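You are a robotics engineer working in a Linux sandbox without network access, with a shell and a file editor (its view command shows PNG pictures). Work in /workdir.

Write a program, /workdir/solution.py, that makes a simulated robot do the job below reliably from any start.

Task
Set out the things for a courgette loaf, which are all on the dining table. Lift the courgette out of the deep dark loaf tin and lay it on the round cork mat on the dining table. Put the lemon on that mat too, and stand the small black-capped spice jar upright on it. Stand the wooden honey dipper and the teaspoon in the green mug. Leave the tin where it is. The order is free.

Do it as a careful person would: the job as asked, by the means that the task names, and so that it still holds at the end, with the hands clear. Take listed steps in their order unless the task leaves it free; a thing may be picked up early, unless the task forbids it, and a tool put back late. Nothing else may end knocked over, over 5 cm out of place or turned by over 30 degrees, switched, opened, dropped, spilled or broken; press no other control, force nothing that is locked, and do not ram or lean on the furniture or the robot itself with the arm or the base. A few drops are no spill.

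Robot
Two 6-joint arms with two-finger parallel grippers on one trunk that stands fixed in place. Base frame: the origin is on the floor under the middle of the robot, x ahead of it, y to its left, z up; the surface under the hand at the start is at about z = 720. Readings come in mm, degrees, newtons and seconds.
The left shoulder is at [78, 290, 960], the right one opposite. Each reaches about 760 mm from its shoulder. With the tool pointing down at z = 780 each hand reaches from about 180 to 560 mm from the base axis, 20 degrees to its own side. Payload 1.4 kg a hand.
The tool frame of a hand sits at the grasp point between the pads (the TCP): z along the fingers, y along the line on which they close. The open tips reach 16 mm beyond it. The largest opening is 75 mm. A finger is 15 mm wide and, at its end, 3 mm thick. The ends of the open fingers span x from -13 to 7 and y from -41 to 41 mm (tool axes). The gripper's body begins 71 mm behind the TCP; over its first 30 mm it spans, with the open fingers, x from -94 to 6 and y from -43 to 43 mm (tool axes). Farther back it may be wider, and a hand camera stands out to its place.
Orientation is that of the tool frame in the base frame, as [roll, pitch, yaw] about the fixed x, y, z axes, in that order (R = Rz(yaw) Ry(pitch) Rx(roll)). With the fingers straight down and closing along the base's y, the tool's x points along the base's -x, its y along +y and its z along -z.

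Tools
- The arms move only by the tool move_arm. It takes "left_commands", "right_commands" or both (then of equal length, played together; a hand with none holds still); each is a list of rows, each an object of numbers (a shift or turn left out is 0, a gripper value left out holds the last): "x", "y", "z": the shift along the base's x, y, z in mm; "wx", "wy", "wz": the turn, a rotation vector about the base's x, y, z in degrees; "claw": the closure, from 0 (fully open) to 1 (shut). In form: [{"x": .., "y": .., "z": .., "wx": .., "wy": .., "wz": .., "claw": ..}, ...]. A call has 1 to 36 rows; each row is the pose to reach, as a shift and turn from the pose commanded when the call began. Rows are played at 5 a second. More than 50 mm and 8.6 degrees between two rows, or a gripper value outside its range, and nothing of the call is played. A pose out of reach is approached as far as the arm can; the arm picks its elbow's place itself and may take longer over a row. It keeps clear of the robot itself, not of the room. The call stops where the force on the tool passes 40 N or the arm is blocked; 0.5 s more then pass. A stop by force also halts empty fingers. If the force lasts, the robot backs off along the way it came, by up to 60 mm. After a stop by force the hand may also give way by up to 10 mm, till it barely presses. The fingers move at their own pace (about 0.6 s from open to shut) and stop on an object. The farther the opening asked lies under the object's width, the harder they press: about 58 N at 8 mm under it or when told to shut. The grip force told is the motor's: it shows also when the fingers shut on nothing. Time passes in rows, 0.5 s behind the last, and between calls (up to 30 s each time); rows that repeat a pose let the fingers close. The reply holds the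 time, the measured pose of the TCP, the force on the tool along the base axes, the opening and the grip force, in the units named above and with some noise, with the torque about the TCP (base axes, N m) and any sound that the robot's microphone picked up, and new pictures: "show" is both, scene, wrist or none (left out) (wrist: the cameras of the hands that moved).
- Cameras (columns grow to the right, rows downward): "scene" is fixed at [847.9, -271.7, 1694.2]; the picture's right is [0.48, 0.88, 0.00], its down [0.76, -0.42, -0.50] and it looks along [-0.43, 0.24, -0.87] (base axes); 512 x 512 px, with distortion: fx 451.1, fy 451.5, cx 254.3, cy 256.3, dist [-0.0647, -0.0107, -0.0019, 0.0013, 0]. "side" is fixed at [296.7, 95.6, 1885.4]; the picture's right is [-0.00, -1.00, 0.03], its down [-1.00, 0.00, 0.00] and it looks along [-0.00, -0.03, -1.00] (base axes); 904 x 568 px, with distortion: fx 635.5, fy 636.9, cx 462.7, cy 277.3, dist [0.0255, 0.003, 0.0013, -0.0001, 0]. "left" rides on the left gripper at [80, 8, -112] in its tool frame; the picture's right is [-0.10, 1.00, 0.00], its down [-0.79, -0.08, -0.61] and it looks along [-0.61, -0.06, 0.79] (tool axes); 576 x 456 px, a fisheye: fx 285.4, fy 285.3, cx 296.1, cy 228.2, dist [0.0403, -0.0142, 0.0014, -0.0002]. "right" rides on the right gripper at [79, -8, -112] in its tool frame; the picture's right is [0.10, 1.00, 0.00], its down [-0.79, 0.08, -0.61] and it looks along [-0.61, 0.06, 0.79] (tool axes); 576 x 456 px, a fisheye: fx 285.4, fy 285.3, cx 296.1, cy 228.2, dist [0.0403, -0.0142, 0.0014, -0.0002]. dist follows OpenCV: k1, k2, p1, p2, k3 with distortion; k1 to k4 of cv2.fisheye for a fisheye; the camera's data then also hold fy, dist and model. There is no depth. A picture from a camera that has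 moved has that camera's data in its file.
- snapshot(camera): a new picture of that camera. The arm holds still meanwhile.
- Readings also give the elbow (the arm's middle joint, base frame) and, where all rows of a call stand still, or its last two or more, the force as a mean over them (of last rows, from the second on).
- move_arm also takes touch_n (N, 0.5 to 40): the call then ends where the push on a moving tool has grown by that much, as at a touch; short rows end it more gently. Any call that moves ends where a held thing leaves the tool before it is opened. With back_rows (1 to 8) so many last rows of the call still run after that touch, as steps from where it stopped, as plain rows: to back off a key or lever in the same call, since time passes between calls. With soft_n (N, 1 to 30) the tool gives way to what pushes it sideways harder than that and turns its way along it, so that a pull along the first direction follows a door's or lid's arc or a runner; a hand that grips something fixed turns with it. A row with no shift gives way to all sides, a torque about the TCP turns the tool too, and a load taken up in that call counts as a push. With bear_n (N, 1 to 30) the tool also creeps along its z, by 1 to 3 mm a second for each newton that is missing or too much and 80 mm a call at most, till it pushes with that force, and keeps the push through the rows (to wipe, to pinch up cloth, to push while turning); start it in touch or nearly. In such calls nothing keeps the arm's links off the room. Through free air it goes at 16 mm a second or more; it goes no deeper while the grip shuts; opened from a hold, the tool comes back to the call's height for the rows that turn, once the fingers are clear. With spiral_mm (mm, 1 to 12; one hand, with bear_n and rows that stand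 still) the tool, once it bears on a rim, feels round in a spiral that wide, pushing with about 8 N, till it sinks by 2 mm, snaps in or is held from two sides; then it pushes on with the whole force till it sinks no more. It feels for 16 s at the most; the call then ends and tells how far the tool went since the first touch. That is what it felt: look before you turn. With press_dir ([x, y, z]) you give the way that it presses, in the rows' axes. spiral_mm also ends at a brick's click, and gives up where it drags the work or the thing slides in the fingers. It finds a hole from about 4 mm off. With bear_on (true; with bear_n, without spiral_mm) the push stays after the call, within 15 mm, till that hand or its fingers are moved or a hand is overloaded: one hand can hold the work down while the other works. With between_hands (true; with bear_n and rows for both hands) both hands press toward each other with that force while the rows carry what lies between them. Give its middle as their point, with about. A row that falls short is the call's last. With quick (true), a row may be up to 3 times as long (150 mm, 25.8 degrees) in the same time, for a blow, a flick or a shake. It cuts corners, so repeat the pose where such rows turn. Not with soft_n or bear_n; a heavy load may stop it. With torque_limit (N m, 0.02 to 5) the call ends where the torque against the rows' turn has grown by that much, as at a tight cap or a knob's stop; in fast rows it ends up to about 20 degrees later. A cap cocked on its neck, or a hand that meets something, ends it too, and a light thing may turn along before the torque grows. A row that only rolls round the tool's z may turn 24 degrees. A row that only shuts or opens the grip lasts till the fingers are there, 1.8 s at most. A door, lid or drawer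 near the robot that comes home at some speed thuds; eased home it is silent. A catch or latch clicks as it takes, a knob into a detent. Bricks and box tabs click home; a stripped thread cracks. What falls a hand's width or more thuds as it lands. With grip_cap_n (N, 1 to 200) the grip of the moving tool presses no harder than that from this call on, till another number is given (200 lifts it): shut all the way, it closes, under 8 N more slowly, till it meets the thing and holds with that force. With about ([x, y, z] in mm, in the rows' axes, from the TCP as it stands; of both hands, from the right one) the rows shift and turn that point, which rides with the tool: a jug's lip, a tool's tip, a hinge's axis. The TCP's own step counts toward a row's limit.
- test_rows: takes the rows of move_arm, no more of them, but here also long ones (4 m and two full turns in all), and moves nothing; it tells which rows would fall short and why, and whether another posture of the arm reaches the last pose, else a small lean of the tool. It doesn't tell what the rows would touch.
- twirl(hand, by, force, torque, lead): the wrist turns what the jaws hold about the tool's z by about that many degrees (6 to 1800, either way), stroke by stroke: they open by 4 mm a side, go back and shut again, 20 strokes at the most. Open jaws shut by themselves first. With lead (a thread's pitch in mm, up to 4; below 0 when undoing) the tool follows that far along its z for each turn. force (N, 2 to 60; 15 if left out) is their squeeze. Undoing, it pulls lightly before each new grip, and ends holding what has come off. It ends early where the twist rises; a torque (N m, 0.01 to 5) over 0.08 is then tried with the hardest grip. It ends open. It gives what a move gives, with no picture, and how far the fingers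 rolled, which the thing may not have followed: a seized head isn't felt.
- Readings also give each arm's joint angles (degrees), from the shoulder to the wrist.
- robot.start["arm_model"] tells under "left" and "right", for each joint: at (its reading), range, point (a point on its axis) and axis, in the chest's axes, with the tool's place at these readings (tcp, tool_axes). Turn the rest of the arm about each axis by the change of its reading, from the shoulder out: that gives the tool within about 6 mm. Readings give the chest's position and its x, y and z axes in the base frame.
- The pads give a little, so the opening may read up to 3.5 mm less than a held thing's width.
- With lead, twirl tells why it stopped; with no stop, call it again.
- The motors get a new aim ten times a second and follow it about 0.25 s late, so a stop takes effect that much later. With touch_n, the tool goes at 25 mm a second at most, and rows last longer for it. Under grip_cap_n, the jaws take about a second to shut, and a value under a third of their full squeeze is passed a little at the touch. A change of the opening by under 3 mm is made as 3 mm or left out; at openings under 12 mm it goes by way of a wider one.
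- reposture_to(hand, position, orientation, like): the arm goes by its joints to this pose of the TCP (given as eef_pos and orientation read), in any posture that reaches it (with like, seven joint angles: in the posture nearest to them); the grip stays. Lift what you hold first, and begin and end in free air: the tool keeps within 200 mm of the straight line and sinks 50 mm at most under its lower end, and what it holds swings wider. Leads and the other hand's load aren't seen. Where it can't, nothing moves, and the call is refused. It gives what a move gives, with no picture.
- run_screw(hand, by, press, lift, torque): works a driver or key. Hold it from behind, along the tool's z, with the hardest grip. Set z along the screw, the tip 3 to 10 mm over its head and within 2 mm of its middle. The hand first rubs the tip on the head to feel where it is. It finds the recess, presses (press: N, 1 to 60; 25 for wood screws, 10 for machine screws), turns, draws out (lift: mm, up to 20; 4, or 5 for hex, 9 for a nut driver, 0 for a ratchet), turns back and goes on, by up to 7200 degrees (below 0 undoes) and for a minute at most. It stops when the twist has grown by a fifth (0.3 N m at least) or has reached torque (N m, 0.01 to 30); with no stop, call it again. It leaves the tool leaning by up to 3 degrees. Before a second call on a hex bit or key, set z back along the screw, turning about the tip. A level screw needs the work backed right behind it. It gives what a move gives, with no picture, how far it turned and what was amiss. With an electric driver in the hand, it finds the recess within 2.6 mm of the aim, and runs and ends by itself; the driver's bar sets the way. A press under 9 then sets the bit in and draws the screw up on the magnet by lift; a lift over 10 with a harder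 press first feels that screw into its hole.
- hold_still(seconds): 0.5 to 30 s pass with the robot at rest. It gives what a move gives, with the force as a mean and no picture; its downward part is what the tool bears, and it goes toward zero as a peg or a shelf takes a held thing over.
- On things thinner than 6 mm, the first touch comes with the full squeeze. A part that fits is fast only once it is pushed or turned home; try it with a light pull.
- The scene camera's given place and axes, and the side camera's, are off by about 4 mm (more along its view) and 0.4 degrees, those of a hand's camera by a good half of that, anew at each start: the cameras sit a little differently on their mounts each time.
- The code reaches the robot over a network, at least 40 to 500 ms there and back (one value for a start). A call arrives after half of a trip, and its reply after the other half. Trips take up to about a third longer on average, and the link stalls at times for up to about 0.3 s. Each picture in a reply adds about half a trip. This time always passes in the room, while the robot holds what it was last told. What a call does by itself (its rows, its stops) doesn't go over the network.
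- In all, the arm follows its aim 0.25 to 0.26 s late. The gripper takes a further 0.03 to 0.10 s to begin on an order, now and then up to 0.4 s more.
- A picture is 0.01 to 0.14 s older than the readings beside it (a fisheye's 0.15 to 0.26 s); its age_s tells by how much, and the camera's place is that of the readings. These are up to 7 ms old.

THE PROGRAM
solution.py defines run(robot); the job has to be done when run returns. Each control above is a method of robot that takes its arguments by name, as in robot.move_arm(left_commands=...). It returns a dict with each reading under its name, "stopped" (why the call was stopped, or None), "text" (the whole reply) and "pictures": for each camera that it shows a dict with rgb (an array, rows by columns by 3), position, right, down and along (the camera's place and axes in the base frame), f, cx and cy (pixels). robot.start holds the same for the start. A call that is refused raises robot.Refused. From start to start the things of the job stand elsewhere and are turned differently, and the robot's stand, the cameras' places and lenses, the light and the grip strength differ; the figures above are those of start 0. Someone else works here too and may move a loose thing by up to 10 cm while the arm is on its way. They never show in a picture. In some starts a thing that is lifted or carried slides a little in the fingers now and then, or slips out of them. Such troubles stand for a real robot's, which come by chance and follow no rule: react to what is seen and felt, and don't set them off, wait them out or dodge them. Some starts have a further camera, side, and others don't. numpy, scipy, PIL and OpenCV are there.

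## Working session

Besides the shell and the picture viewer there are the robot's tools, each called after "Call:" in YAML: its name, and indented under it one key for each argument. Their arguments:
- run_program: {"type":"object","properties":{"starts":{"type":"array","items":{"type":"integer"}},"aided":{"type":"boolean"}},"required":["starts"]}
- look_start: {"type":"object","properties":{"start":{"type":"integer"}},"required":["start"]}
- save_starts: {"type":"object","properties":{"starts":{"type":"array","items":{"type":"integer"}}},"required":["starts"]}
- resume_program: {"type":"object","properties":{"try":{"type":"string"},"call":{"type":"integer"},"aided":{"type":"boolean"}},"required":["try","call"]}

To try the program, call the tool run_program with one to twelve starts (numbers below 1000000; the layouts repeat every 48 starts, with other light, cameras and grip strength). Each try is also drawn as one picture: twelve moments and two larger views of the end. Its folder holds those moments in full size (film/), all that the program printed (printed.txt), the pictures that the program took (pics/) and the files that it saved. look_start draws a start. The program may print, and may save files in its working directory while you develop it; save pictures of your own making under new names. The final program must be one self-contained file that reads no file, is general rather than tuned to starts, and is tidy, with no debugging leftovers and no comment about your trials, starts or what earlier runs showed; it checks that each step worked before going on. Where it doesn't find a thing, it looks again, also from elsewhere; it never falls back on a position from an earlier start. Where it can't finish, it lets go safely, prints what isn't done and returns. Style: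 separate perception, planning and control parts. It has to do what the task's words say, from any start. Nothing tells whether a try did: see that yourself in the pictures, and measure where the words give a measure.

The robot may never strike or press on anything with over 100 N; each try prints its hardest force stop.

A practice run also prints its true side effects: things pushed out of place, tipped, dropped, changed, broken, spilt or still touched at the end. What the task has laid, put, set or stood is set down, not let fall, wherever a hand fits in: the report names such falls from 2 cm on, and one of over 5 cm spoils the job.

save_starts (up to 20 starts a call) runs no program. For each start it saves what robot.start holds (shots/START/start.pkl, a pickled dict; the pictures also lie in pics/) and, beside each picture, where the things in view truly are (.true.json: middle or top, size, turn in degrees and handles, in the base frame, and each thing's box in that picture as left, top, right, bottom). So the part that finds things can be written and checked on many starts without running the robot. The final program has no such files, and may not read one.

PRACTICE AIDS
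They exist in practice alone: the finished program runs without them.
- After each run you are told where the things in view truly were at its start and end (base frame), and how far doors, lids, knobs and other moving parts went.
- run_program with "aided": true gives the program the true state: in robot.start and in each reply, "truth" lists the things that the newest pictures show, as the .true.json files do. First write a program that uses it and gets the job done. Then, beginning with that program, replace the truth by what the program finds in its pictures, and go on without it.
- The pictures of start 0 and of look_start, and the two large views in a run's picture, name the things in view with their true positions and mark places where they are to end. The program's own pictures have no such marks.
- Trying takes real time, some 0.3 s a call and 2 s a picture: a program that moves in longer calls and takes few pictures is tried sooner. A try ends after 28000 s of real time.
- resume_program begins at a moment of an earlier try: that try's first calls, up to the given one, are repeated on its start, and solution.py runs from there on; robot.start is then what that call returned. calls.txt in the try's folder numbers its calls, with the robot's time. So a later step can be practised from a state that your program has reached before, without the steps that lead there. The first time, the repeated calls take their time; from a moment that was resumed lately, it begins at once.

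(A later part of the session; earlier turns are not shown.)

```bash
cd /workdir/dev; cat parts/p0_geometry.py parts/p1a_calibration.py
```

```text
"""Set out the things for a courgette loaf.

The file has five parts: geometry (rotations, cameras, the arm, the shapes of
the things), perception (where the hands and the things truly are), planning
(grasps, places and paths), control (driving an arm) and the job itself.
Lengths are in mm, angles in degrees, all in the robot's base frame.
"""
import copy
from contextlib import suppress
from dataclasses import dataclass, replace

import cv2
import numpy as np
from scipy.optimize import minimize
from scipy.spatial.transform import Rotation

# ----------------------------------------------------------------------------
# Geometry
# ----------------------------------------------------------------------------

X, Y, Z = np.eye(3)
TABLE_Z = 720.0
MAT_Z = 726.0
MAT_RADIUS = 180.0


def dot(a, b):
    return np.einsum("...i,...i", a, b)


def length(v):
    return np.sqrt(dot(v, v))


def unit(v):
    v = np.asarray(v, float)
    return v / np.maximum(length(v), 1e-9)[..., None]


def rotation(vector):
    """Rotation matrices of rotation vectors."""
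    vector = np.asarray(vector, float)
    matrices = Rotation.from_rotvec(vector.reshape(-1, 3), degrees=True).as_matrix()
    return matrices.reshape(vector.shape[:-1] + (3, 3))


def turn(axis, angle):
    return rotation(axis * np.asarray(angle, float)[..., None])


def rotation_vector(matrix):
    return Rotation.from_matrix(matrix).as_rotvec(degrees=True)


def apply(matrix, v):
    return (matrix @ np.asarray(v, float)[..., None])[..., 0]


def transposed(matrix):
    return np.swapaxes(matrix, -1, -2)


def heading(angle):
    angle = np.radians(angle)
    return np.stack([np.cos(angle), np.sin(angle), np.zeros_like(angle)], -1)


def azimuth(v):
    return np.degrees(np.arctan2(v[..., 1], v[..., 0]))


def angle_between(a, b):
    return np.degrees(np.arccos(np.clip(dot(unit(a), unit(b)), -1, 1)))


def grid(*values):
    """Every combination of the values, as one flat array for each argument."""
    return [g.ravel() for g in np.meshgrid(*[np.asarray(v, float) for v in values], indexing="ij")]


def circle(centre, radius, z, count):
    """Points of a level circle and their outward normals."""
    normals = heading(np.arange(count) * 360.0 / count)
    return np.array([centre[0], centre[1], z]) + radius * normals, normals


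@dataclass
class Pose:
    """A position and an orientation, or arrays of them."""
    p: np.ndarray
    R: np.ndarray

    def __getitem__(self, index):
        return Pose(self.p[index], self.R[index])

    def __mul__(self, other):
        return Pose(self.p + apply(self.R, other.p), self.R @ other.R)

    def inverse(self):
        return Pose(-apply(transposed(self.R), self.p), transposed(self.R))

    def shifted(self, shift):
        p = self.p + shift
        return Pose(p, np.broadcast_to(self.R, p.shape + (3,)))

    def nudged(self, change):
        """Shifted and turned a little (three values each), along its own axes."""
        return self * Pose(change[:3], rotation(change[3:]))

    def place(self, points):
        """Points given in this frame, in the base frame."""
        return self.p[..., None, :] + points @ transposed(self.R)

    def towards(self, other, parts):
        """Poses on the straight way to another pose."""
        parts = np.asarray(parts, float)[:, None]
        swing = rotation_vector(other.R @ self.R.T)
        return Pose(self.p + parts * (other.p - self.p), rotation(parts * swing) @ self.R)


class Camera:
    """A picture with its lens and its pose."""

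    def __init__(self, picture):
        self.rgb = np.asarray(picture["rgb"])
        axes = np.array([picture["right"], picture["down"], picture["along"]], float).T
        self.pose = Pose(np.array(picture["position"], float), Rotation.from_matrix(axes).as_matrix())
        self.focal = np.array([picture["f"], picture.get("fy", picture["f"])], float)
        self.middle = np.array([picture["cx"], picture["cy"]], float)
        self.dist = np.append(np.array(picture.get("dist", []), float), np.zeros(5))[:5]
        self.fisheye = picture.get("model") == "fisheye"

    def at(self, pose):
        moved = copy.copy(self)
        moved.pose = pose
        return moved

    def reduced(self, scale):
        small = copy.copy(self)
        small.rgb = cv2.resize(self.rgb, None, fx=scale, fy=scale, interpolation=cv2.INTER_AREA)
        small.focal, small.middle = scale * self.focal, scale * (self.middle + 0.5) - 0.5
        return small

    def window(self, centre, size, scale):
        """A square part of the picture, magnified, and the function that cuts it from a like image."""
        shift = (size - 1) / 2 - scale * centre
        warp = np.column_stack([scale * np.eye(2), shift])
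        part = copy.copy(self)
        part.rgb = cv2.warpAffine(cv2.GaussianBlur(self.rgb, (0, 0), 0.4 / min(scale, 1)), warp, (size, size),
                                  borderMode=cv2.BORDER_REPLICATE)
        part.focal, part.middle = scale * self.focal, scale * self.middle + shift
        return part, lambda mask: cv2.warpAffine(mask.astype(np.float32), warp, (size, size)) > 0.99

    def _fisheye_gain(self, angle):
        k, a = self.dist, angle * angle
        return 1 + a * (k[0] + a * (k[1] + a * (k[2] + a * k[3])))

    def _distorted(self, x, y):
        k1, k2, p1, p2, k3 = self.dist
        r = np.minimum(x * x + y * y, 1.5)
        gain = 1 + r * (k1 + r * (k2 + r * k3))
        return np.stack([x * gain + 2 * p1 * x * y + p2 * (r + 2 * x * x),
                         y * gain + 2 * p2 * x * y + p1 * (r + 2 * y * y)], -1)

    def project(self, points):
        local = (points - self.pose.p) @ self.pose.R
        if self.fisheye:
            radius = length(local[..., :2]) + 1e-9
            angle = np.arctan2(radius, local[..., 2])
            flat = local[..., :2] * (angle * self._fisheye_gain(np.minimum(angle, 1.6)) / radius)[..., None]
        else:
            depth = np.maximum(local[..., 2], 1.0)
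            flat = self._distorted(local[..., 0] / depth, local[..., 1] / depth)
        return flat * self.focal + self.middle

    def rays(self, pixels):
        flat = (np.asarray(pixels, float) - self.middle) / self.focal
        if self.fisheye:
            radius = angle = length(flat) + 1e-9
            for _ in range(4):
                angle = radius / self._fisheye_gain(angle)
            local = np.concatenate([flat * (np.sin(angle) / radius)[..., None], np.cos(angle)[..., None]], -1)
        else:
            ideal = flat
            for _ in range(6):
                ideal = ideal + flat - self._distorted(ideal[..., 0], ideal[..., 1])
            local = unit(np.concatenate([ideal, np.ones_like(ideal[..., :1])], -1))
        return local @ self.pose.R.T

    def on_plane(self, pixels, z):
        """Where the pixels' rays meet a level plane; far away if they miss it."""
        rays = self.rays(pixels)
        return self.pose.p + rays * ((z - self.pose.p[2]) / np.minimum(rays[..., 2], -1e-3))[..., None]

    def shows(self, pixels, border=3):
        height, width = self.rgb.shape[:2]
        inside = ((pixels >= border) & (pixels <= np.array([width, height]) - 1 - border)).all(-1)
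        if self.fisheye:
            inside &= length((pixels - self.middle) / self.focal) < 1.06
        return inside

    def pixels(self):
        height, width = self.rgb.shape[:2]
        return np.stack(np.meshgrid(np.arange(width), np.arange(height)), -1).astype(float)


# The arm. Its joints are azimuth, shoulder, elbow, wrist pitch, wrist yaw and
# roll, counted alike on both sides; at zero it points straight up.
SIDE = {"left": 1, "right": -1}
SHOULDER_OFFSET = 20.0
UPPER_ARM = 264.0
FOREARM = np.array([-60.0, 0.0, 245.0])
WRIST_LINK = 74.0
WRIST_TO_TCP = np.array([44.0, 0.0, 166.3])
JOINT_LOW = np.array([-145.0, -85.0, 27.0, -87.0, -75.0, -117.0])
JOINT_HIGH = np.array([145.0, 115.0, 165.0, 87.0, 75.0, 117.0])
FULL_OPENING = 75.0
PINCH = np.array([-4.0, 0.0, 10.0])


class Linkage:
    """An arm's links on its base, which may be a little off its nominal place."""

    def __init__(self, side, base_error=np.zeros(6)):
        self.side = side
        self.base = Pose(np.array([60.0, 300.0 * SIDE[side], 960.0]), np.eye(3)).nudged(base_error)

    def frames(self, q):
        """The elbow, the frame behind the wrist's pitch joint, and the tool."""
        frame = self.base.R @ turn(Z, q[..., 0])
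        shoulder = self.base.p + SHOULDER_OFFSET * frame[..., 0]
        elbow = shoulder + UPPER_ARM * (frame @ turn(Y, q[..., 1]))[..., 2]
        wrist = Pose(elbow + frame @ turn(Y, q[..., 1] + q[..., 2]) @ FOREARM, frame @ turn(Y, q[..., 1:4].sum(-1)))
        axes = wrist.R @ turn(X, q[..., 4]) @ turn(Z, q[..., 5])
        return elbow, wrist, Pose(wrist.p + WRIST_LINK * wrist.R[..., 2] + axes @ WRIST_TO_TCP, axes)

    def tool(self, q):
        return self.frames(q)[2]

    def joints(self, tool):
        """Inverse kinematics with the elbow up; NaN where the pose is out of reach."""
        tool = self.base.inverse() * tool
        centre = tool.p - tool.R @ WRIST_TO_TCP
        swing = np.arctan2(centre[..., 1], centre[..., 0])
        outward = heading(np.degrees(swing))
        fingers = tool.R[..., 2]
        pitch = np.arctan2(dot(fingers, outward), fingers[..., 2]) % (2 * np.pi)
        yaw = np.arcsin(np.clip(-dot(fingers, np.cross(Z, outward)), -1, 1))
        yaw_axis = outward * np.cos(pitch)[..., None] - Z * np.sin(pitch)[..., None]
        roll = np.arctan2(-dot(yaw_axis, tool.R[..., 1]), dot(yaw_axis, tool.R[..., 0]))
        out = length(centre[..., :2]) - SHOULDER_OFFSET - WRIST_LINK * np.sin(pitch)
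        up = centre[..., 2] - WRIST_LINK * np.cos(pitch)
        forearm = length(FOREARM)
        cosine = (out ** 2 + up ** 2 - UPPER_ARM ** 2 - forearm ** 2) / (2 * UPPER_ARM * forearm)
        bend = np.arccos(np.where(np.abs(cosine) <= 1, cosine, np.nan))
        shoulder = np.arctan2(out, up) - np.arctan2(forearm * np.sin(bend), UPPER_ARM + forearm * np.cos(bend))
        elbow = bend - np.arctan2(FOREARM[0], FOREARM[2])
        return np.degrees(np.stack([swing, shoulder, elbow, pitch - shoulder - elbow, yaw, roll], -1))

    def torques(self, q, load):
        """Roughly what each joint bears, in N m, with a load in kg."""
        elbow, wrist, tool = self.frames(q + np.vstack([np.zeros(6), np.eye(6)]))
        hand = tool.p + tool.R @ np.array([-40.0, 0.0, -110.0])
        moment = (1.2 * elbow + wrist.p + 1.1 * hand + load * tool.p)[:, 2]
        return (moment[1:] - moment[0]) * 9.81e-3 / np.radians(1)

    def balls(self, q):
        """Centres and radii of balls that cover the hand's body, the wrist and the forearm."""
        elbow, wrist, tool = self.frames(q)
        body = body_balls(self.side)
        motors = np.array([[-45, 0, WRIST_LINK, 40], [-72, 0, WRIST_LINK, 40], [0, 0, 35, 42], [0, 0, 0, 52]])
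        forearm = elbow[..., None, :] + np.array([[0.3], [0.55], [0.8]]) * (wrist.p - elbow)[..., None, :]
        centres = np.concatenate([tool.place(body[:, :3]), wrist.place(motors[:, :3]), forearm], -2)
        return centres, np.concatenate([body[:, 3], motors[:, 3], [55.0] * 3])


NOMINAL = {side: Linkage(side) for side in SIDE}

# A finger, from its tip back: z, the least and greatest x, and its thickness.
FINGER_SECTIONS = np.array([[16, -6, 4, 2.5], [0, -20, 6, 4], [-12, -29, 6, 6], [-30, -43, 6, 13],
                            [-42, -52, 6, 19], [-53, -94, 6, 23], [-68, -94, 6, 23]], float)


def finger_corners(opening, sign):
    """The corners of one finger's sections, in the tool frame."""
    return np.array([[(x, sign * (opening / 2 + y), z) for x in (back, front) for y in (0, thickness)]
                     for z, back, front, thickness in FINGER_SECTIONS])


def _finger_cover():
    """Balls (x, y, z, radius) that cover one finger of a shut hand."""
    balls = []
    for z in (14, 7, 0, -9, -18, -28, -40):
        back, front, thickness = (np.interp(-z, -FINGER_SECTIONS[:, 0], FINGER_SECTIONS[:, k]) for k in (1, 2, 3))
        radius = max(thickness / 2, 1.5)
        balls += [(x, thickness / 2, z, radius) for x in np.linspace(back + radius, front - radius, 2 if z > -9 else 3)]
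    return np.array(balls + [(x, 11.5, -61, 12.5) for x in (-4, -24, -44, -64, -84)])


FINGER_COVER = _finger_cover()


def finger_balls(opening):
    """Centres in the tool frame and radii of balls that cover both fingers."""
    one = FINGER_COVER[:, :3] + np.asarray(opening, float)[..., None, None] / 2 * Y
    return np.concatenate([one, one * [1, -1, 1]], -2), np.tile(FINGER_COVER[:, 3], 2)


def body_balls(side):
    """Balls that cover the rest of the hand and its camera."""
    balls = [(x, y, -83, 17) for x in (-8, -32, -56, -80) for y in (-29, 0, 29)]
    balls += [(-44, 0, z, 34) for z in (-112, -139, -166)]
    balls += [(x, 8 * SIDE[side], -120, radius) for x, radius in ((5, 10), (30, 10), (55, 10), (84, 19))]
    return np.array(balls, float)


# The things, as outlines turned about their axis: (place along it, radius).
OUTLINES = {name: np.array(outline, float) for name, outline in {
    "courgette": [(-104, 11), (-98, 19.5), (-70, 23.5), (0, 21.5), (55, 19.5), (78, 15.5), (91, 9.5), (104, 5)],
    "lemon": [(-39, 5), (-31, 17), (-22, 23.8), (-11, 27.6), (0, 28.8), (11, 27.6), (22, 23.8), (31, 17), (39, 5)],
    "orange": [(-35, 8), (-29, 22), (-17, 33.5), (0, 38), (17, 33.5), (29, 22), (35, 8)],
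    "jar": [(-42.5, 21), (9, 22), (23, 16), (25.5, 18.5), (42.5, 18.5)],
    "dipper": [(-70, 2), (-64, 4.2), (22, 3.6), (35, 8), (39, 11), (57, 11.5), (66, 5.5), (70, 2)],
    "spoon": [(-70, 3), (-64, 4.4), (20, 2.3), (27, 5), (35, 12), (47, 14.8), (60, 12), (70, 4)],
    "mug": [(-44, 36), (-38, 37.5), (44, 38)],
    "mat": [(-3, MAT_RADIUS), (3, MAT_RADIUS)],
}.items()}
UTENSILS = ("spoon", "dipper")
TIN_RIM = np.array([125.0, 65.0, 35.0])
TIN_BOTTOM = TABLE_Z + 4
TIN_FLOOR = np.array([100.0, 42.0])
TIN_FLARE = np.array([15.0, 13.0])
MUG_INNER_RADIUS = 34.5
MUG_FLOOR = TABLE_Z + 6
MUG_RIM = TABLE_Z + 88
MUG_HANDLE = np.array([[28, 48, 9], [24, 64, 9], [10, 71, 9], [-6, 71, 9], [-22, 62, 9]], float)
BEAM_CENTRE = np.array([46.5, 0.0, 828.5])
BEAM_HALF = np.array([120.0, 431.0, 30.0])


@dataclass
class Thing:
    """A thing's middle, its axis and a direction across it: that of the mug's
    handle, or of the width of the spoon's bowl or of the tin."""
    name: str
    centre: np.ndarray
    axis: np.ndarray
    across: np.ndarray

    @classmethod
    def at(cls, name, frame):
        return cls(name, frame.p, frame.R[:, 0], frame.R[:, 1])

    @property
    def outline(self):
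        return OUTLINES[self.name]

    @property
    def upright(self):
        return self.axis[2] > 0.9

    @property
    def head(self):
        """The middle of a utensil's head."""
        return self.centre + 50 * self.axis

    @property
    def size(self):
        """The radius of a ball round it."""
        return {"tin": length(TIN_RIM), "mug": 88.0}.get(self.name) or length(self.outline).max()
< truncated lines 371-528 >
...- 6, radius // 8 + 7)
    away = np.hypot(*np.meshgrid(span, span))
    kernel = np.where(away < radius, 1.0, np.where(away < radius + 45, -1.5, 0.0))
    best = cv2.filter2D(votes, -1, kernel, borderType=cv2.BORDER_CONSTANT).argmax()
    centres = np.column_stack(grid(x.flat[best] + np.arange(-24, 25, 2), y.flat[best] + np.arange(-24, 25, 2), [0]))
    rim, normals = circle((0, 0), radius, z, 150)
    inner, outer = (camera.project(centres[:, None] + rim + side * normals) for side in (-4, 4))
    grey = blur(log_grey(camera.rgb), 1.5)
    step = np.abs(sample(grey, inner) - sample(grey, outer)) * camera.shows(inner) * camera.shows(outer)
    return centres[np.minimum(step, 0.25).sum(-1).argmax(), :2]


def find_mat_and_table(camera):
    """The middle of the round patch of cork, and that of the round top on which it lies."""
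    colours = log_colours(camera.rgb, 2.0)
    warmth = colours[..., 1] - colours[..., 2]
    warmth = warmth - np.percentile(warmth, 15)
    mat = find_disc(camera, (warmth > 0.22) & (warmth < 0.7), MAT_RADIUS - 3, MAT_Z)
    from_mat = length(camera.on_plane(camera.pixels(), MAT_Z)[..., :2] - mat)
    white = bare_marble(camera.rgb, (from_mat > MAT_RADIUS + 10) & (from_mat < MAT_RADIUS + 50))[1]
    marble = (length(colours[..., 1:] - white[1:]) < 0.055) & (colours[..., 0] > white[0] - 0.5)
    return mat, find_disc(camera, marble | (from_mat < MAT_RADIUS + 10), TABLE_RADIUS, TABLE_Z)


class Calibration:
    """A Kalman filter for the errors of the arms' readings and of the cameras' places.

    The scene camera's picture serves as a map of the table top. Each picture
    of a hand's camera is matched to that map, by the pattern of the marble and
    the cork and by the rims of the table and the mat."""

    ARM_SPREADS = {"offset": [1.0, 1.2, 1.5, 3.5, 2.5, 2.5], "gain": [0.3] * 6,
                   "sag": [0.01, 0.1, 0.2, 0.6, 0.5, 0.4], "wander": [0.1, 0.1, 0.12, 0.25, 0.25, 0.3],
                   "base": [11, 9, 8, 0.5, 1.1, 0.2], "mount": [2.0, 2.0, 2.4, 0.22, 0.22, 0.22]}
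    USUAL_JOINTS = np.array([0.0, 20.0, 100.0, 30.0, 0.0, 0.0])

    def __init__(self):
        spreads = {"scene": [4, 4, 6, 0.4, 0.4, 0.4], "table": [8, 8, 8], "mat": [6, 6]}
        spreads.update({(side, part): spread for side in SIDE for part, spread in self.ARM_SPREADS.items()})
        ends = np.cumsum([len(spread) for spread in spreads.values()])
        self.slots = {key: np.arange(end - len(spread), end) for (key, spread), end in zip(spreads.items(), ends)}
        self.state = np.zeros(ends[-1])
        self.covariance = np.diag(np.concatenate(list(spreads.values())) ** 2)
        self.load = dict.fromkeys(SIDE, 0.0)
        self.last_joints = dict.fromkeys(SIDE, self.USUAL_JOINTS)
        self.map = None

    def part(self, key, state=None):
        return (self.state if state is None else state)[self.slots[key]]

    def _likeness(self, side, q):
        return np.exp(-(length(q - self.last_joints[side]) / 40) ** 2)

    def _error_terms(self, side, q):
        return {"offset": 1.0, "gain": (q - self.USUAL_JOINTS) / 50, "wander": self._likeness(side, q),
                "sag": NOMINAL[side].torques(q, self.load[side])}

    def joint_error(self, side, q):
        """What has to be added to the joints' readings."""
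        return sum(term * self.part((side, name)) for name, term in self._error_terms(side, q).items())

    def linkage(self, side, state=None):
        return Linkage(side, self.part((side, "base"), state))

    def scene_camera(self, camera, state=None):
        return camera.at(camera.pose.nudged(self.part("scene", state)))

    def hand_camera(self, side, camera, q, state=None, terms=None):
        terms = terms or self._error_terms(side, q)
        error = sum(term * self.part((side, name), state) for name, term in terms.items())
        return camera.at(self.linkage(side, state).tool(q + error) * self.mounted(side, camera, q, state).pose)

    def mounted(self, side, camera, q, state=None):
        """A hand's camera in the frame of its tool."""
        given = NOMINAL[side].tool(q).inverse() * camera.pose
        return camera.at(given.nudged(self.part((side, "mount"), state)))

    def edge_room(self, xy):
        table = self.part("table")
        return table[2] - length(xy - table[:2])

    def ground(self, camera, state=None):
        """For each pixel, the point of the table or the mat behind it, and masks of these two."""
        pixels = camera.pixels()
        rays = camera.rays(pixels)
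        step = rays / np.minimum(rays[..., 2:], -1e-3)
        points, cork = (camera.pose.p + step * (z - camera.pose.p[2]) for z in (TABLE_Z, MAT_Z))
        from_mat = length(cork[..., :2] - self.part("mat", state))
        seen = camera.shows(pixels) & (rays[..., 2] < -0.25) & ~behind_beam(camera.pose.p, points)
        mat = seen & (from_mat < MAT_RADIUS - 20)
        table = seen & (from_mat > MAT_RADIUS + 8) & (self.edge_room(points[..., :2]) > 10)
        points[mat] = cork[mat]
        return points, table, mat

    def take_map(self, camera, hidden):
        """Finds the table and the mat in the scene camera's picture and keeps it as the map."""
        mat, table = find_mat_and_table(camera)
        self.state[self.slots["table"]] = [*table, TABLE_RADIUS]
        self.state[self.slots["mat"]] = mat
        self._filter(lambda state: self.scene_camera(camera, state), hidden, ["scene"])
        _, table, mat = self.ground(self.scene_camera(camera))
        self.map = camera, log_grey(camera.rgb), (bare_marble(camera.rgb, table & ~hidden)[0] | mat) & ~hidden

    def register(self, side, camera, q, hidden):
        """Learns from a picture of a hand's camera. Tells whether it matched the map."""
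        wander, kept = self.slots[side, "wander"], 0.9 * self._likeness(side, q)
        self.state[wander] *= kept
        self.covariance[wander] *= kept
        self.covariance[:, wander] *= kept
        self.covariance[wander, wander] += (1 - kept ** 2) * np.square(self.ARM_SPREADS["wander"])
        self.last_joints[side] = q
        terms = self._error_terms(side, q)
        scale = np.clip((camera.pose.p[2] - TABLE_Z) / 330, 0.4, 1)
        camera = camera.reduced(scale)
        hidden = cv2.resize(hidden.astype(np.float32), None, fx=scale, fy=scale, interpolation=cv2.INTER_AREA) > 0
        return self._filter(lambda state: self.hand_camera(side, camera, q, state, terms), hidden,
                            ["scene"] + [(side, part) for part in self.ARM_SPREADS])

    def _rims(self, state, eye):
        """Points on the rims of the table and the mat and on the beam's front edges, with their normals."""
        table = self.part("table", state)
        beam = BEAM_CENTRE + BEAM_HALF * np.column_stack(grid([1], np.linspace(-0.95, 0.95, 30), [-1, 1]))
        mat, outward = circle(self.part("mat", state), MAT_RADIUS, MAT_Z, 60)
        mat[:, 2] -= 3 + 3 * np.tanh(dot(eye - mat, outward) / 30)
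        rims = circle(table, table[2], TABLE_Z, 240), (mat, outward), (beam, np.tile(X, (len(beam), 1)))
        return np.vstack([rim[0] for rim in rims]), np.vstack([rim[1] for rim in rims])

    def _rim_cues(self, camera, state, hidden, reach):
        """Which points of the rims are in view, their normals in the picture, and
        how strong an edge lies at each step along these."""
        points, outward = self._rims(state, camera.pose.p)
        pixels = camera.project(points)
        tangents = unit(camera.project(points + np.cross(Z, outward)) - pixels)
        covered = (sample(grown(hidden, 3), pixels) > 0) | behind_beam(camera.pose.p, points)
        shown = np.flatnonzero(camera.shows(pixels, 6) & ~covered)
        normals = tangents[shown, ::-1] * [1, -1]
        grey = blur(camera.rgb.astype(np.float32).mean(-1), 0.8 + reach / 30)
        profile = sample(grey, pixels[shown, None] + np.arange(-reach - 1, reach + 2)[:, None] * normals[:, None])
        return shown, normals, np.abs(profile[:, 2:] - profile[:, :-2]) / (profile.mean(-1, keepdims=True) + 5)

    def _patch_cues(self, camera, state, hidden, reach):
        """Patches of the map (pixel and height), the directions in which each has a
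        pattern, and how well it matches the picture at each shift."""
        patches, firmness, scores = [], [], []
        if self.map is not None:
            map_camera, map_grey, map_mask = self.map
            points, table, mat = self.ground(camera, state)
            source = self.scene_camera(map_camera, state).project(points)
            known = (sample(map_mask, source) > 0.99) & (table | mat)
            bare, white = bare_marble(camera.rgb, grown(table | mat, reach) & ~hidden)
            warmth = (log_colours(camera.rgb, 1.5) - white) @ np.array([0, 1, -1])
            bare |= grown((warmth > 0.15) & (warmth < 0.6) & grown(mat, reach) & ~hidden, -4)
            margin = PATCH + reach
            expected = np.pad(texture(sample(map_grey, source), known, 1.0), PATCH)
            seen = np.pad(texture(log_grey(camera.rgb), bare, 1.5), margin)
            step = 8 + len(hidden) // 38
            for row, column in 8 + step * np.argwhere((known & bare)[8::step, 8::step]):
                patch = expected[row:row + 2 * PATCH + 1, column:column + 2 * PATCH + 1]
                if (patch * patch).mean() > 0.2:
                    window = seen[row:row + 2 * margin + 1, column:column + 2 * margin + 1]
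                    scores.append(cv2.matchTemplate(window, patch, cv2.TM_CCORR) / patch.size)
                    slopes = np.reshape(np.gradient(patch)[::-1], (2, -1))
                    tensor = slopes @ slopes.T
                    firmness.append(np.linalg.cholesky(2 * tensor / np.trace(tensor) + 1e-6 * np.eye(2)).T)
                    patches.append([*source[row, column], points[row, column, 2]])
        return (np.reshape(patches, (-1, 3)), np.reshape(firmness, (-1, 2, 2)),
                np.reshape(scores, (-1, 2 * reach + 1, 2 * reach + 1)))

    def _pixel_slopes(self, camera_for, state, slots, rims, patches):
        """How the rim points and the patches move in the picture with each value of the state."""
        def pixels(state):
            camera = camera_for(state)
            points = self._rims(state, camera.pose.p)[0][rims]
            if len(patches):
                on_table = self.scene_camera(self.map[0], state).on_plane(patches[:, :2], patches[:, 2])
                points = np.vstack([points, on_table])
            return camera.project(points)

        middle = pixels(state)
        slopes = np.zeros(middle.shape + state.shape)
        for slot in slots:
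            slopes[..., slot] = (pixels(state + 0.01 * (np.arange(len(state)) == slot)) - middle) / 0.01
        return slopes[:len(rims)], slopes[len(rims):]

    def _modes(self, slopes):
        """The six likely changes of the state that move the picture most."""
        root = np.linalg.cholesky(self.covariance)
        return root @ np.linalg.svd(slopes.reshape(-1, len(root)) @ root, full_matrices=False)[2][:6].T

    def _search(self, rim_slopes, edges, patch_slopes, scores, reach):
        """The change of the state under which most cues agree, by guided random sampling."""
        modes = self._modes(np.vstack([rim_slopes, patch_slopes.reshape(-1, len(self.state))]))
        edges = 0.4 * np.minimum(edges / 0.08, 1)
        random, mean, covariance = np.random.default_rng(0), np.zeros(6), 1.3 * np.eye(6)
        for count in [5000] + [1200] * 7:
            draws = random.multivariate_normal(mean, covariance, count)
            along, shifts = (np.clip(np.rint(slopes @ modes @ draws.T).astype(int) + reach, 0, 2 * reach)
                             for slopes in (rim_slopes, patch_slopes))
            value = (np.take_along_axis(edges, along, 1).sum(0) - 0.3 * dot(draws, draws)
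                     + scores[np.arange(len(scores))[:, None], shifts[:, 1], shifts[:, 0]].sum(0))
            best = draws[np.argsort(-value)[:60]]
            mean, covariance = best[:15].mean(0), 1.5 * np.cov(best.T)
        return modes @ best[0]

    def _filter(self, camera_for, hidden, parts):
        slots = np.concatenate([self.slots[key] for key in parts + ["table", "mat"]])
        state, information = self.state, np.linalg.inv(self.covariance)
        rims = self._rim_cues(camera_for(state), state, hidden, 1)[0]
        slopes = self._pixel_slopes(camera_for, state, slots, rims, np.zeros((0, 3)))[0]
        spread = np.sqrt(dot(slopes @ self.covariance, slopes).sum(-1))
        first = int(np.clip(2.5 * np.median(spread), 5, 48)) if len(rims) else 8
        for reach in [first, 6, 4] if first > 8 else [first, 4]:
            camera = camera_for(state)
            rims, normals, edges = self._rim_cues(camera, state, hidden, reach)
            patches, firmness, scores = self._patch_cues(camera, state, hidden, reach)
            if len(rims) + 2 * len(patches) < 20:
                return False
            rim_slopes, patch_slopes = self._pixel_slopes(camera_for, state, slots, rims, patches)
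            rim_slopes = np.einsum("ni,nik->nk", normals, rim_slopes)
            if reach > 8:
                state = state + self._search(rim_slopes, edges, patch_slopes, scores, reach)
                continue
            rim_shifts, rim_found = peaks(edges, 0.05)
            patch_shifts, patch_found = peaks(scores, 0.15)
            slopes = np.vstack([rim_slopes[rim_found], *(firmness @ patch_slopes)[patch_found]])
            shifts = np.append(rim_shifts[rim_found], apply(firmness, patch_shifts[:, ::-1])[patch_found])
            shifts, misses = shifts + slopes @ (state - self.state), shifts
            for scale in (3.0, 2.0, 1.2, 1.0, 1.0):
                weighted = slopes.T / (1 + (misses / scale) ** 2) / 2.0 ** 2
                covariance = np.linalg.inv(information + weighted @ slopes)
                change = covariance @ weighted @ shifts
                misses = shifts - slopes @ change
            state = self.state + change
        agreeing = (np.abs(misses) < 1.2).sum()
        if agreeing < max(0.4 * (len(rims) + 2 * len(patches)), 50 if first > 20 else 15):
            return False
        self.state, self.covariance = state, (covariance + covariance.T) / 2
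        return True


def peaks(scores, least):
    """For each row or square of scores, where its peak lies from its middle, and whether it has one."""
    count, shape = len(scores), np.array(scores.shape[1:])
    best = np.column_stack(np.unravel_index(scores.reshape(count, shape.prod()).argmax(1), shape))
    inner = np.clip(best, 1, shape - 2)

    def at(places):
        return scores[(np.arange(count), *places.T)]

    fine = [(at(inner - step) - at(inner + step)) / (2 * (at(inner - step) + at(inner + step)) - 4 * at(inner) - 1e-9)
            for step in np.eye(len(shape), dtype=int)]
    return inner + np.column_stack(fine) - shape // 2, (best == inner).all(1) & (at(best) > least)
```

```bash
cd /workdir/dev; sed -n 368,462p parts/p0_geometry.py; sed -n 1,70p parts/p1a_calibration.py; cat parts/p1b_masks.py
```

```text
    def size(self):
        """The radius of a ball round it."""
        return {"tin": length(TIN_RIM), "mug": 88.0}.get(self.name) or length(self.outline).max()

    def radius_at(self, along):
        return np.interp(along, *self.outline.T)

    def frame(self):
        return Pose(self.centre, np.stack([self.axis, self.across, np.cross(self.axis, self.across)], -1))

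    def moved(self, pose):
        """This thing, given in the pose's frame, in the base frame."""
        return Thing.at(self.name, pose * self.frame())

    def ends(self):
        return self.centre + np.outer(self.outline[[0, -1], 0], self.axis)

    def balls(self):
        """Balls (place along the axis, radius) that fill the thing."""
        end = self.outline[-1, 0]
        along = np.linspace(-end, end, 15)[1:-1]
        return along, np.minimum(self.radius_at(along), end - np.abs(along) + 2)

    def lowest(self):
        along, radius = self.outline.T
        if self.name == "spoon":
            radius = radius * 0.45
        return (self.centre[2] + along * self.axis[2] - radius * length(self.axis[:2])).min()

    def highest(self):
        if self.name == "tin":
            return self.centre[2] + TIN_RIM[2]
        along, radius = self.outline.T
        return (self.centre[2] + along * self.axis[2] + radius * length(self.axis[:2])).max()

    def resting(self, z):
        return replace(self, centre=self.centre + Z * (z - self.lowest()))

    def distance(self, points):
        """How far the points are outside the thing."""
        if self.name == "tin":
            local = np.abs((points - self.centre) @ self.frame().R)
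            height = points[..., 2] - TIN_BOTTOM
            hollow = (TIN_FLOOR + TIN_FLARE * (height / 66)[..., None] - local[..., :2]).min(-1)
            return np.maximum(box_distance(local - TIN_RIM), np.minimum(hollow, height))
        along = (points - self.centre) @ self.axis
        across = np.sqrt(np.maximum(dot(points - self.centre, points - self.centre) - along ** 2, 0))
        radial = across - self.radius_at(along)
        if self.name == "mug":
            radial = np.maximum(radial, MUG_INNER_RADIUS - across)
        distance = box_distance(np.stack([radial, np.abs(along) - self.outline[-1, 0]], -1))
        if self.name == "mug":
            for up, out, radius in MUG_HANDLE:
                distance = np.minimum(distance, length(points - self.centre - up * Z - out * self.across) - radius)
        return distance


@dataclass
class Capsule:
    """A rounded rod."""
    first: np.ndarray
    last: np.ndarray
    radius: float

    def distance(self, points):
        way = self.last - self.first
        part = np.clip((points - self.first) @ way / (way @ way), 0, 1)
        return length(points - self.first - part[..., None] * way) - self.radius


def box_distance(excess):
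    return length(np.maximum(excess, 0)) + np.minimum(excess.max(-1), 0)


def behind_box(eye, points, centre, half):
    """Whether a box stands between the eye and the points."""
    way = points - eye + 1e-9
    first, second = ((centre + sign * half - eye) / way for sign in (-1, 1))
    enters, leaves = np.minimum(first, second).max(-1), np.maximum(first, second).min(-1)
    return (enters < leaves) & (enters < 1) & (leaves > 0)


def behind_beam(eye, points):
    return behind_box(eye, points, BEAM_CENTRE, BEAM_HALF - 1)


def lying(name, xy, direction, z=TABLE_Z):
    """A thing at rest on its side; the dipper's thick head lifts that end."""
    axis = unit(heading(direction) + (0.068 if name == "dipper" else 0.0) * Z)
    thing = Thing(name, np.array([xy[0], xy[1], z + TIN_RIM[2]]), axis, heading(direction + 90))
    return thing if name == "tin" else thing.resting(z)


def standing(name, xy, direction=0.0, z=TABLE_Z):
    return Thing(name, np.array([xy[0], xy[1], z]), Z, heading(direction)).resting(z)


# ----------------------------------------------------------------------------
# Perception: where the cameras and the hands truly are
# ----------------------------------------------------------------------------

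TABLE_RADIUS = 567.0
PATCH = 16


def blur(image, sigma):
    return cv2.GaussianBlur(image, (0, 0), sigma)


def grown(mask, pixels):
    """The mask widened, or narrowed if pixels is negative."""
    kernel = np.ones((2 * abs(pixels) + 1,) * 2, np.uint8)
    return (cv2.dilate if pixels > 0 else cv2.erode)(mask.astype(np.uint8), kernel) > 0


def sample(image, pixels):
    flat = np.asarray(pixels, np.float32).reshape(-1, pixels.shape[-2], 2)
    if not flat.size:
        return np.zeros(pixels.shape[:-1], np.float32)
    return cv2.remap(np.asarray(image, np.float32), flat, None, cv2.INTER_LINEAR).reshape(pixels.shape[:-1])


def masked_blur(image, mask, sigma):
    weight = mask.astype(np.float32)
    return blur(image * weight, sigma) / (blur(weight, sigma) + 1e-4)


def log_grey(rgb):
    return np.log(rgb.astype(np.float32).mean(-1) + 5)


def log_colours(rgb, sigma):
    """Brightness, red against green and blue against green, as logarithms."""
    logs = np.log(blur(rgb.astype(np.float32), sigma) + 5)
    return np.stack([logs.mean(-1), logs[..., 0] - logs[..., 1], logs[..., 2] - logs[..., 1]], -1)


def bare_marble(rgb, table):
    """Those of the table's pixels that show nothing but its top, and their colour."""
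    colours = log_colours(rgb, 1.0)
    if table.sum() < 200:
        return np.zeros_like(table), np.array([4.8, 0.0, 0.03])
    light = colours[..., 0]
    white = np.median(colours[table & (light >= np.median(light[table]))], 0)
    smooth = np.abs(blur(light, 0.7) - blur(light, 2.0)) < 0.035
    bare = table & smooth & (length(colours[..., 1:] - white[1:]) < 0.09) & (light > white[0] - 0.9)
    return grown(grown(bare, -3), 2), white


def texture(grey, mask, sigma):
    """The fine pattern within the mask, brought to an even contrast."""
    pattern = (masked_blur(grey, mask, sigma) - masked_blur(grey, mask, 7)) * mask
    return pattern / np.sqrt(blur(pattern * pattern, 10) + 0.006 ** 2)


def find_disc(camera, inside, radius, z):
    """The centre of the level disc that covers a mask best, refined on the picture's edges."""
    x, y = np.meshgrid(np.arange(-400.0, 1800, 8), np.arange(-1200.0, 1200, 8))
    pixels = camera.project(np.stack([x, y, np.full_like(x, z)], -1))
    votes = (2 * sample(inside, pixels) - 1) * camera.shows(pixels)
    span = 8 * np.arange(-(radius // 8) - 6, radius // 8 + 7)
    away = np.hypot(*np.meshgrid(span, span))
    kernel = np.where(away < radius, 1.0, np.where(away < radius + 45, -1.5, 0.0))
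    best = cv2.filter2D(votes, -1, kernel, borderType=cv2.BORDER_CONSTANT).argmax()
    centres = np.column_stack(grid(x.flat[best] + np.arange(-24, 25, 2), y.flat[best] + np.arange(-24, 25, 2), [0]))


def fill(mask, pixels, value=1):
    """Fills the convex hull of the pixels."""
    corners = np.rint(np.clip(pixels, -2000, 2000) * 16).astype(np.int32).reshape(-1, 2)
    cv2.fillConvexPoly(mask, cv2.convexHull(corners), value, cv2.LINE_8, 4)


def hand_mask(mounted, opening):
    """What its own hand hides from a camera, given in the tool's frame."""
    mask = np.zeros(mounted.rgb.shape[:2], np.uint8)
    for sign in (-1, 1):
        sections = mounted.project(finger_corners(opening, sign))
        for pair in zip(sections, sections[1:]):
            fill(mask, np.array(pair))
    mask[int(mounted.project(np.array([6.0, 0.0, -56.0]))[1]):] = 1
    return grown(mask, 4)


def arms_mask(camera, arms):
    """What the arms (linkage, joints and opening) hide from a camera."""
    mask = np.zeros(camera.rgb.shape[:2], np.uint8)
    for linkage, q, opening in arms:
        elbow, wrist, tool = linkage.frames(q)
        centres, radii = linkage.balls(q)
        links = np.vstack([np.linspace(linkage.base.p, elbow, 6), np.linspace(elbow, wrist.p, 6)])
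        centres, radii = np.vstack([centres, links]), np.append(radii, [55.0] * len(links))
        sizes = camera.focal[0] * radii / np.maximum((centres - camera.pose.p) @ camera.pose.R[:, 2], 60)
        for pixel, size in zip(np.clip(camera.project(centres), -2000, 2000), sizes):
            cv2.circle(mask, (round(pixel[0]), round(pixel[1])), int(size) + 2, 1, -1)
        for sign in (-1, 1):
            fill(mask, camera.project(tool.place(finger_corners(opening, sign).reshape(-1, 3))))
    return grown(mask, 1)
```

```bash
cd /workdir/dev; sed -n 1,270p parts/p1c_things.py
```

```text
# ----------------------------------------------------------------------------
# Perception: the things
# ----------------------------------------------------------------------------

# The parts of a thing: one in its telling colour, a utensil's handle, the
# tin's rim, a part with no telling colour, and a hollow.
COLOURED, HANDLE, RIM, PLAIN, HOLLOW = range(1, 6)
PART_LEVELS = np.array([0, 1, 1, 1, 0.6, 2] + [0] * 250, np.float32)

# The hue and the chroma of the coloured things against the marble's white,
# each as a range with soft ends.
TINTS = {"courgette": ((-45, -32, -8, 0), (0.22, 0.38, 2, 3)),
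         "lemon": ((-4, 0, 11, 14), (0.35, 0.7, 4, 5)),
         "orange": ((11, 14, 55, 62), (0.42, 0.6, 3, 4)),
         "mug": ((-70, -55, -27, -18), (0.05, 0.12, 0.33, 0.45)),
         "dipper": ((22, 28, 41, 46), (0.1, 0.2, 0.58, 0.7))}

# The things in the order of looking, with the weights of colour and of edges
# under which a good match scores about one.
WEIGHTS = {"tin": (0.4, 2.2), "mug": (0.8, 0.8), "orange": (0.75, 0.75), "lemon": (0.75, 0.75),
           "courgette": (0.75, 0.75), "jar": (0.8, 1.2), "dipper": (0.75, 0.75), "spoon": (1.15, 1.35)}
FOUND, STILL_THERE = 0.62, 0.42

# Changes of a pose from which a fit may start.
NO_CHANGE = np.zeros((1, 3))
SWERVES = np.column_stack(grid([0], np.arange(-8, 9, 4), np.arange(-14, 15, 7)))
SCATTER = np.column_stack(grid([-10, 0, 10], np.arange(-16, 17, 8), np.arange(-16, 17, 8)))
HANDLE_TURNS = np.column_stack(grid([0], [0], np.arange(-180, 180, 12)))


def _pieces(name):
    """A thing as convex pieces (what each shows, its corners) in the order of painting.
    They are a millimetre too thin, since painting adds their outline."""
    ring = heading(np.arange(16) * 22.5)[:, [2, 0, 1]]

    def turned(part, outline):
        rings = [along * X + (radius - 1) * ring for along, radius in outline]
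        if name == "spoon":
            rings = [r * [1, 1, 0.3] + np.interp(r[0, 0], [-70, -48, 20, 47], [-4, -5, 6, -1]) * Z for r in rings]
        return [(part, np.vstack(pair)) for pair in zip(rings, rings[1:])]

    def boxed(part, *levels):
        sections = [[(cut * x, side * width * y, z) for x, y, z in levels for side in (-1, 1)]
                    for cut, width in zip([-1, -0.92, -0.3, 0.3, 0.92, 1], [0.88, 1, 1, 1, 1, 0.88])]
        return [(part, np.vstack(pair)) for pair in zip(sections, sections[1:])]

    if name == "tin":
        return (boxed(COLOURED, (106, 45, -35), (117, 56.5, 35)) + boxed(RIM, (122.5, 58.5, 28), (122.5, 58.5, 35))
                + boxed(HOLLOW, (115, 54.5, 35)))
    if name == "jar":
        return turned(PLAIN, [(-39.5, 19), (10, 19)]) + turned(COLOURED, [(24.5, 18.5), (41.5, 18.5)])
    if name == "mug":
        knots = np.array([(30, 36, 0), (28, 62, 0), (14, 71, 0), (-10, 69, 0), (-22, 60, 0), (-24, 36, 0)])
        knobs = knots[:, None] + 4.5 * np.vstack([np.eye(3), -np.eye(3)])
        return ([(COLOURED, np.vstack(pair)) for pair in zip(knobs, knobs[1:])]
                + turned(COLOURED, [(-44, 34.5), (44, 38.5)]) + turned(HOLLOW, [(44, 36.5), (44, 36.5)]))
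    if name in UTENSILS:
        return turned(HANDLE, OUTLINES[name][:3]) + turned(COLOURED, OUTLINES[name][2:])
    return turned(COLOURED, OUTLINES[name])


PIECES = {name: _pieces(name) for name in WEIGHTS}
CORNERS = {name: np.vstack([points for _, points in pieces]) for name, pieces in PIECES.items()}


def paint(thing, project, shape):
    """A picture of what the thing's parts show."""
    image, pixels = np.zeros(shape[:2], np.uint8), project(thing.frame().place(CORNERS[thing.name]))
    for part, points in PIECES[thing.name]:
        fill(image, pixels[:len(points)], part)
        pixels = pixels[len(points):]
    return image


def ramp(values, zero, one):
    return np.clip((values - zero) / (one - zero), 0, 1)


def average(image, region):
    return image[region].sum() / (np.count_nonzero(region) + 1)


def disc(diameter):
    return cv2.getStructuringElement(cv2.MORPH_ELLIPSE, (2 * max(round(diameter / 2), 1) + 1,) * 2)


def evidence(name, colours, known, pixels_per_mm):
    """How much each pixel looks like the thing, from 0 to 1."""
    light, red, blue = cv2.split(colours.astype(np.float32))
    hue, chroma = np.degrees(np.arctan2(red, -blue)), np.hypot(red, blue)
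    if name in TINTS:
        return np.prod([ramp(values, *ends[:2]) * ramp(values, *ends[:1:-1])
                        for values, ends in zip((hue, chroma), TINTS[name])], 0)
    if name == "tin":
        return ramp(light, -0.35, -0.85)
    if name == "jar":
        return ramp(light, -0.7, -1.4) * ramp(chroma, 0.35, 0.2)
    dark, bright = (cv2.morphologyEx(sign * light - np.float32(5) * ~known, cv2.MORPH_BLACKHAT, disc(10 * pixels_per_mm))
                    for sign in (1, -1))
    return ramp(np.maximum(dark, 2 * bright), 0.05, 0.25) * ramp(chroma, 0.3, 0.2)


def doubled_slopes(image):
    """The squared slopes of an image as vectors at twice their angle, and the length of these."""
    x, y = cv2.Sobel(image, -1, 1, 0, scale=0.125), cv2.Sobel(image, -1, 0, 1, scale=0.125)
    return x * x - y * y, 2 * x * y, x * x + y * y


class View:
    """A camera's picture, with masks of what is free of the robot and of what lies behind it."""

    def __init__(self, name, camera, hidden, calibration):
        self.name, self.camera, self.hidden = name, camera, hidden
        self.points = points = camera.on_plane(camera.pixels(), TABLE_Z)
        from_mat = length(points[..., :2] - calibration.part("mat"))
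        self.free = camera.shows(camera.pixels()) & ~hidden & ~grown(behind_beam(camera.pose.p, points), 2)
        self.table = self.free & (calibration.edge_room(points[..., :2]) > 3)
        self.marble = self.table & (from_mat > MAT_RADIUS + 12)
        self.mat_rim = grown(np.abs(from_mat - MAT_RADIUS + 2) < 10, 1)
        self.white = None
        self.painted = {}

    def parts(self, thing):
        """The thing as this camera would see it. The tin may reach round the camera, so it is traced."""
        if self.painted.get(thing.name, [None])[0] is not thing:
            parts = np.zeros(self.free.shape, np.uint8)
            if thing.name == "tin":
                eye, points = (((p - thing.centre) @ thing.frame().R) for p in (self.camera.pose.p, self.points[::2, ::2]))
                walls, rim, hollow = (behind_box(eye, points, z * Z, np.array(half)) for z, half in (
                    (0, (112, 51, 35)), (22, (124, 61, 13)), (35, (115, 54, 0.1))))
                coarse = np.where(hollow, HOLLOW, (walls | rim) * COLOURED).astype(np.uint8)
                parts = cv2.resize(coarse, parts.shape[::-1], interpolation=cv2.INTER_NEAREST)
            elif (thing.centre - self.camera.pose.p) @ self.camera.pose.R[:, 2] > 0:
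                parts = paint(thing, self.camera.project, parts.shape)
            self.painted[thing.name] = thing, parts
        return self.painted[thing.name][1]

    def sharpness(self, point):
        """Pixels for each millimetre at a point."""
        return self.camera.focal[0] / length(point - self.camera.pose.p)


class Sight:
    """What a view tells about a thing near the place where it is supposed to be."""

    SIZE = 140

    def __init__(self, view, thing, known):
        turns = turn(X, np.arange(0, 360, 60 if thing.name == "mug" else 360))
        pixels = view.camera.project(thing.frame().place(np.vstack(CORNERS[thing.name] @ turns)))
        sharpness = view.sharpness(thing.centre)
        scale = min(self.SIZE / (np.ptp(pixels, axis=0).max() + 50 * sharpness), 2.0)
        self.camera, cut = view.camera.window((pixels.min(0) + pixels.max(0)) / 2, self.SIZE, scale)
        self.known = cut(known)
        self.halo = disc(14 * scale * sharpness)
        self.weight = min(sharpness, 1.2)
        colours = log_colours(self.camera.rgb, 0.8) - view.white.astype(np.float32)
        self.likeness = (evidence(thing.name, colours, self.known, scale * sharpness) - 0.35) * self.known
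        cosine, sine, square = (part @ np.float32([1, 2, 1]) for part in doubled_slopes(colours))
        firmness = self.known / (cv2.dilate(square, disc(7)) + (0.025 / max(scale, 1)) ** 2)
        self.edges = cosine * firmness, sine * firmness
        self.area = np.count_nonzero(self._regions(thing)[0])

    def _regions(self, thing):
        """The thing's parts, those that show its colour, and how much of it is within this sight."""
        parts = paint(thing, self.camera.project, self.known.shape)
        if thing.name == "tin":
            return parts, [(parts == COLOURED) | (parts == HOLLOW)]
        return parts, [parts == COLOURED, parts == HANDLE][:1 + (thing.name in UTENSILS)]

    def share(self, thing):
        """How much of the thing is in view."""
        parts, regions = self._regions(thing)
        return min(self.known[parts > 0].sum() / max(np.count_nonzero(parts), 0.85 * self.area, 1),
                   np.mean([average(self.known, region) for region in regions]))

    def agreement(self, thing):
        """How well the thing's colours and edges match the picture; at best about its share in view."""
        parts, regions = self._regions(thing)
        colour, inside = np.mean([average(self.likeness, region) for region in regions]), regions[0] | regions[-1]
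        if thing.name != "tin":
            around = cv2.dilate(inside.view(np.uint8), self.halo) > 0
            colour -= average(self.likeness, around & ~inside & (parts != PLAIN))
        cosine, sine, square = doubled_slopes(cv2.GaussianBlur(cv2.LUT(parts, PART_LEVELS), (3, 3), 0))
        edges = (np.vdot(cosine, self.edges[0]) + np.vdot(sine, self.edges[1])) / (square.sum() + 1e-6)
        return np.dot(WEIGHTS[thing.name], (colour, edges)) * min(np.count_nonzero(parts) / (0.85 * self.area + 1), 1)


@dataclass
class Match:
    """A thing fitted to sights: their whole agreement, the same for the part in view, and these parts."""
    thing: Thing
    sights: list
    merit: float
    quality: float
    shares: np.ndarray


def fit(sights, supposed, starts=NO_CHANGE, steps=(7.0, -2.5)):
    """The best match for a thing that is shifted and turned a little."""
    weights = np.array([sight.weight for sight in sights])

    def agreement(thing):
        return weights @ [sight.agreement(thing) for sight in sights]

    def cost(change):
        return 0.004 * np.log1p(change @ change / 25) - agreement(slid(supposed, change)) / weights.sum()

    change = min(starts, key=cost)
    for step in steps:
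        simplex = change + step * np.vstack([np.zeros(3), np.eye(3)])
        change = minimize(cost, change, method="Nelder-Mead",
                          options={"initial_simplex": simplex, "xatol": 0.6, "fatol": 0.004, "maxfev": 60}).x
    thing = slid(supposed, change)
    shares = np.array([sight.share(thing) for sight in sights])
    return Match(thing, sights, agreement(thing), agreement(thing) / (weights @ shares + 0.02), shares)


def slid(thing, change):
    """The thing shifted along and across itself, and turned so that its ends go about a given way."""
    swing = turn(Z, np.degrees(1.5 * change[2] / thing.size))
    centre = thing.centre + change[0] * np.cross(thing.across, Z) + change[1] * thing.across
    return Thing(thing.name, centre, swing @ thing.axis, swing @ thing.across)


def leaning(name, mug, foot, towards):
    """A utensil whose head stands at a place on the mug's floor while its handle lies on the rim."""
    foot = foot + (MUG_FLOOR + 2) * Z
    axis = unit(foot - (MUG_INNER_RADIUS - 2) * heading(towards) - MUG_RIM * Z)
    centre = mug.centre * [1, 1, 0] + foot - OUTLINES[name][-1, 0] * axis
    return Thing(name, centre, axis, unit(np.cross(Z, axis)))


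class Backdrop:
    """What the scene camera showed before a thing came near. Against that, a
    utensil can be told even in the hand or in the mug."""

    def __init__(self):
        self.view = self.colours = self.change = self.known = None

    def update(self, view, watched):
        """Takes in a view; round a watched thing it only notes what has changed."""
        colours, settled = log_colours(view.camera.rgb, 0.6), ~view.hidden
        if self.colours is None:
            self.colours = np.full_like(colours, np.nan)
        if watched:
            away = length(view.camera.pixels() - view.camera.project(watched.centre))
            settled &= away > 120 * view.sharpness(watched.centre)
        self.colours[settled] = colours[settled]
        change = np.abs(colours - self.colours).sum(-1)
        self.view, self.known = view, ~view.hidden & np.isfinite(change)
        self.change = ramp(np.nan_to_num(change), 0.08, 0.35) * self.known

    def forget(self, thing):
        self.colours[grown(self.view.parts(thing) > 0, 5)] = np.nan

    def _at(self, image, points):
        return sample(image, self.view.camera.project(points))

    def _contrast(self, near, radius):
        """How much the change stands out in spots or lines of a radius."""
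        sigma = radius * self.view.sharpness(near)
        fine, coarse = (masked_blur(self.change, self.known, size * sigma) for size in (1, 3))
        return (fine - coarse) * self.known

    def in_hand(self, load, tool):
        """A utensil, given in the tool's frame, as it has turned and slid between the fingertips."""
        pivot, swing, slide = grid(np.arange(-44, 45, 2), np.arange(-12, 13, 2), np.arange(-8, 29, 4))
```

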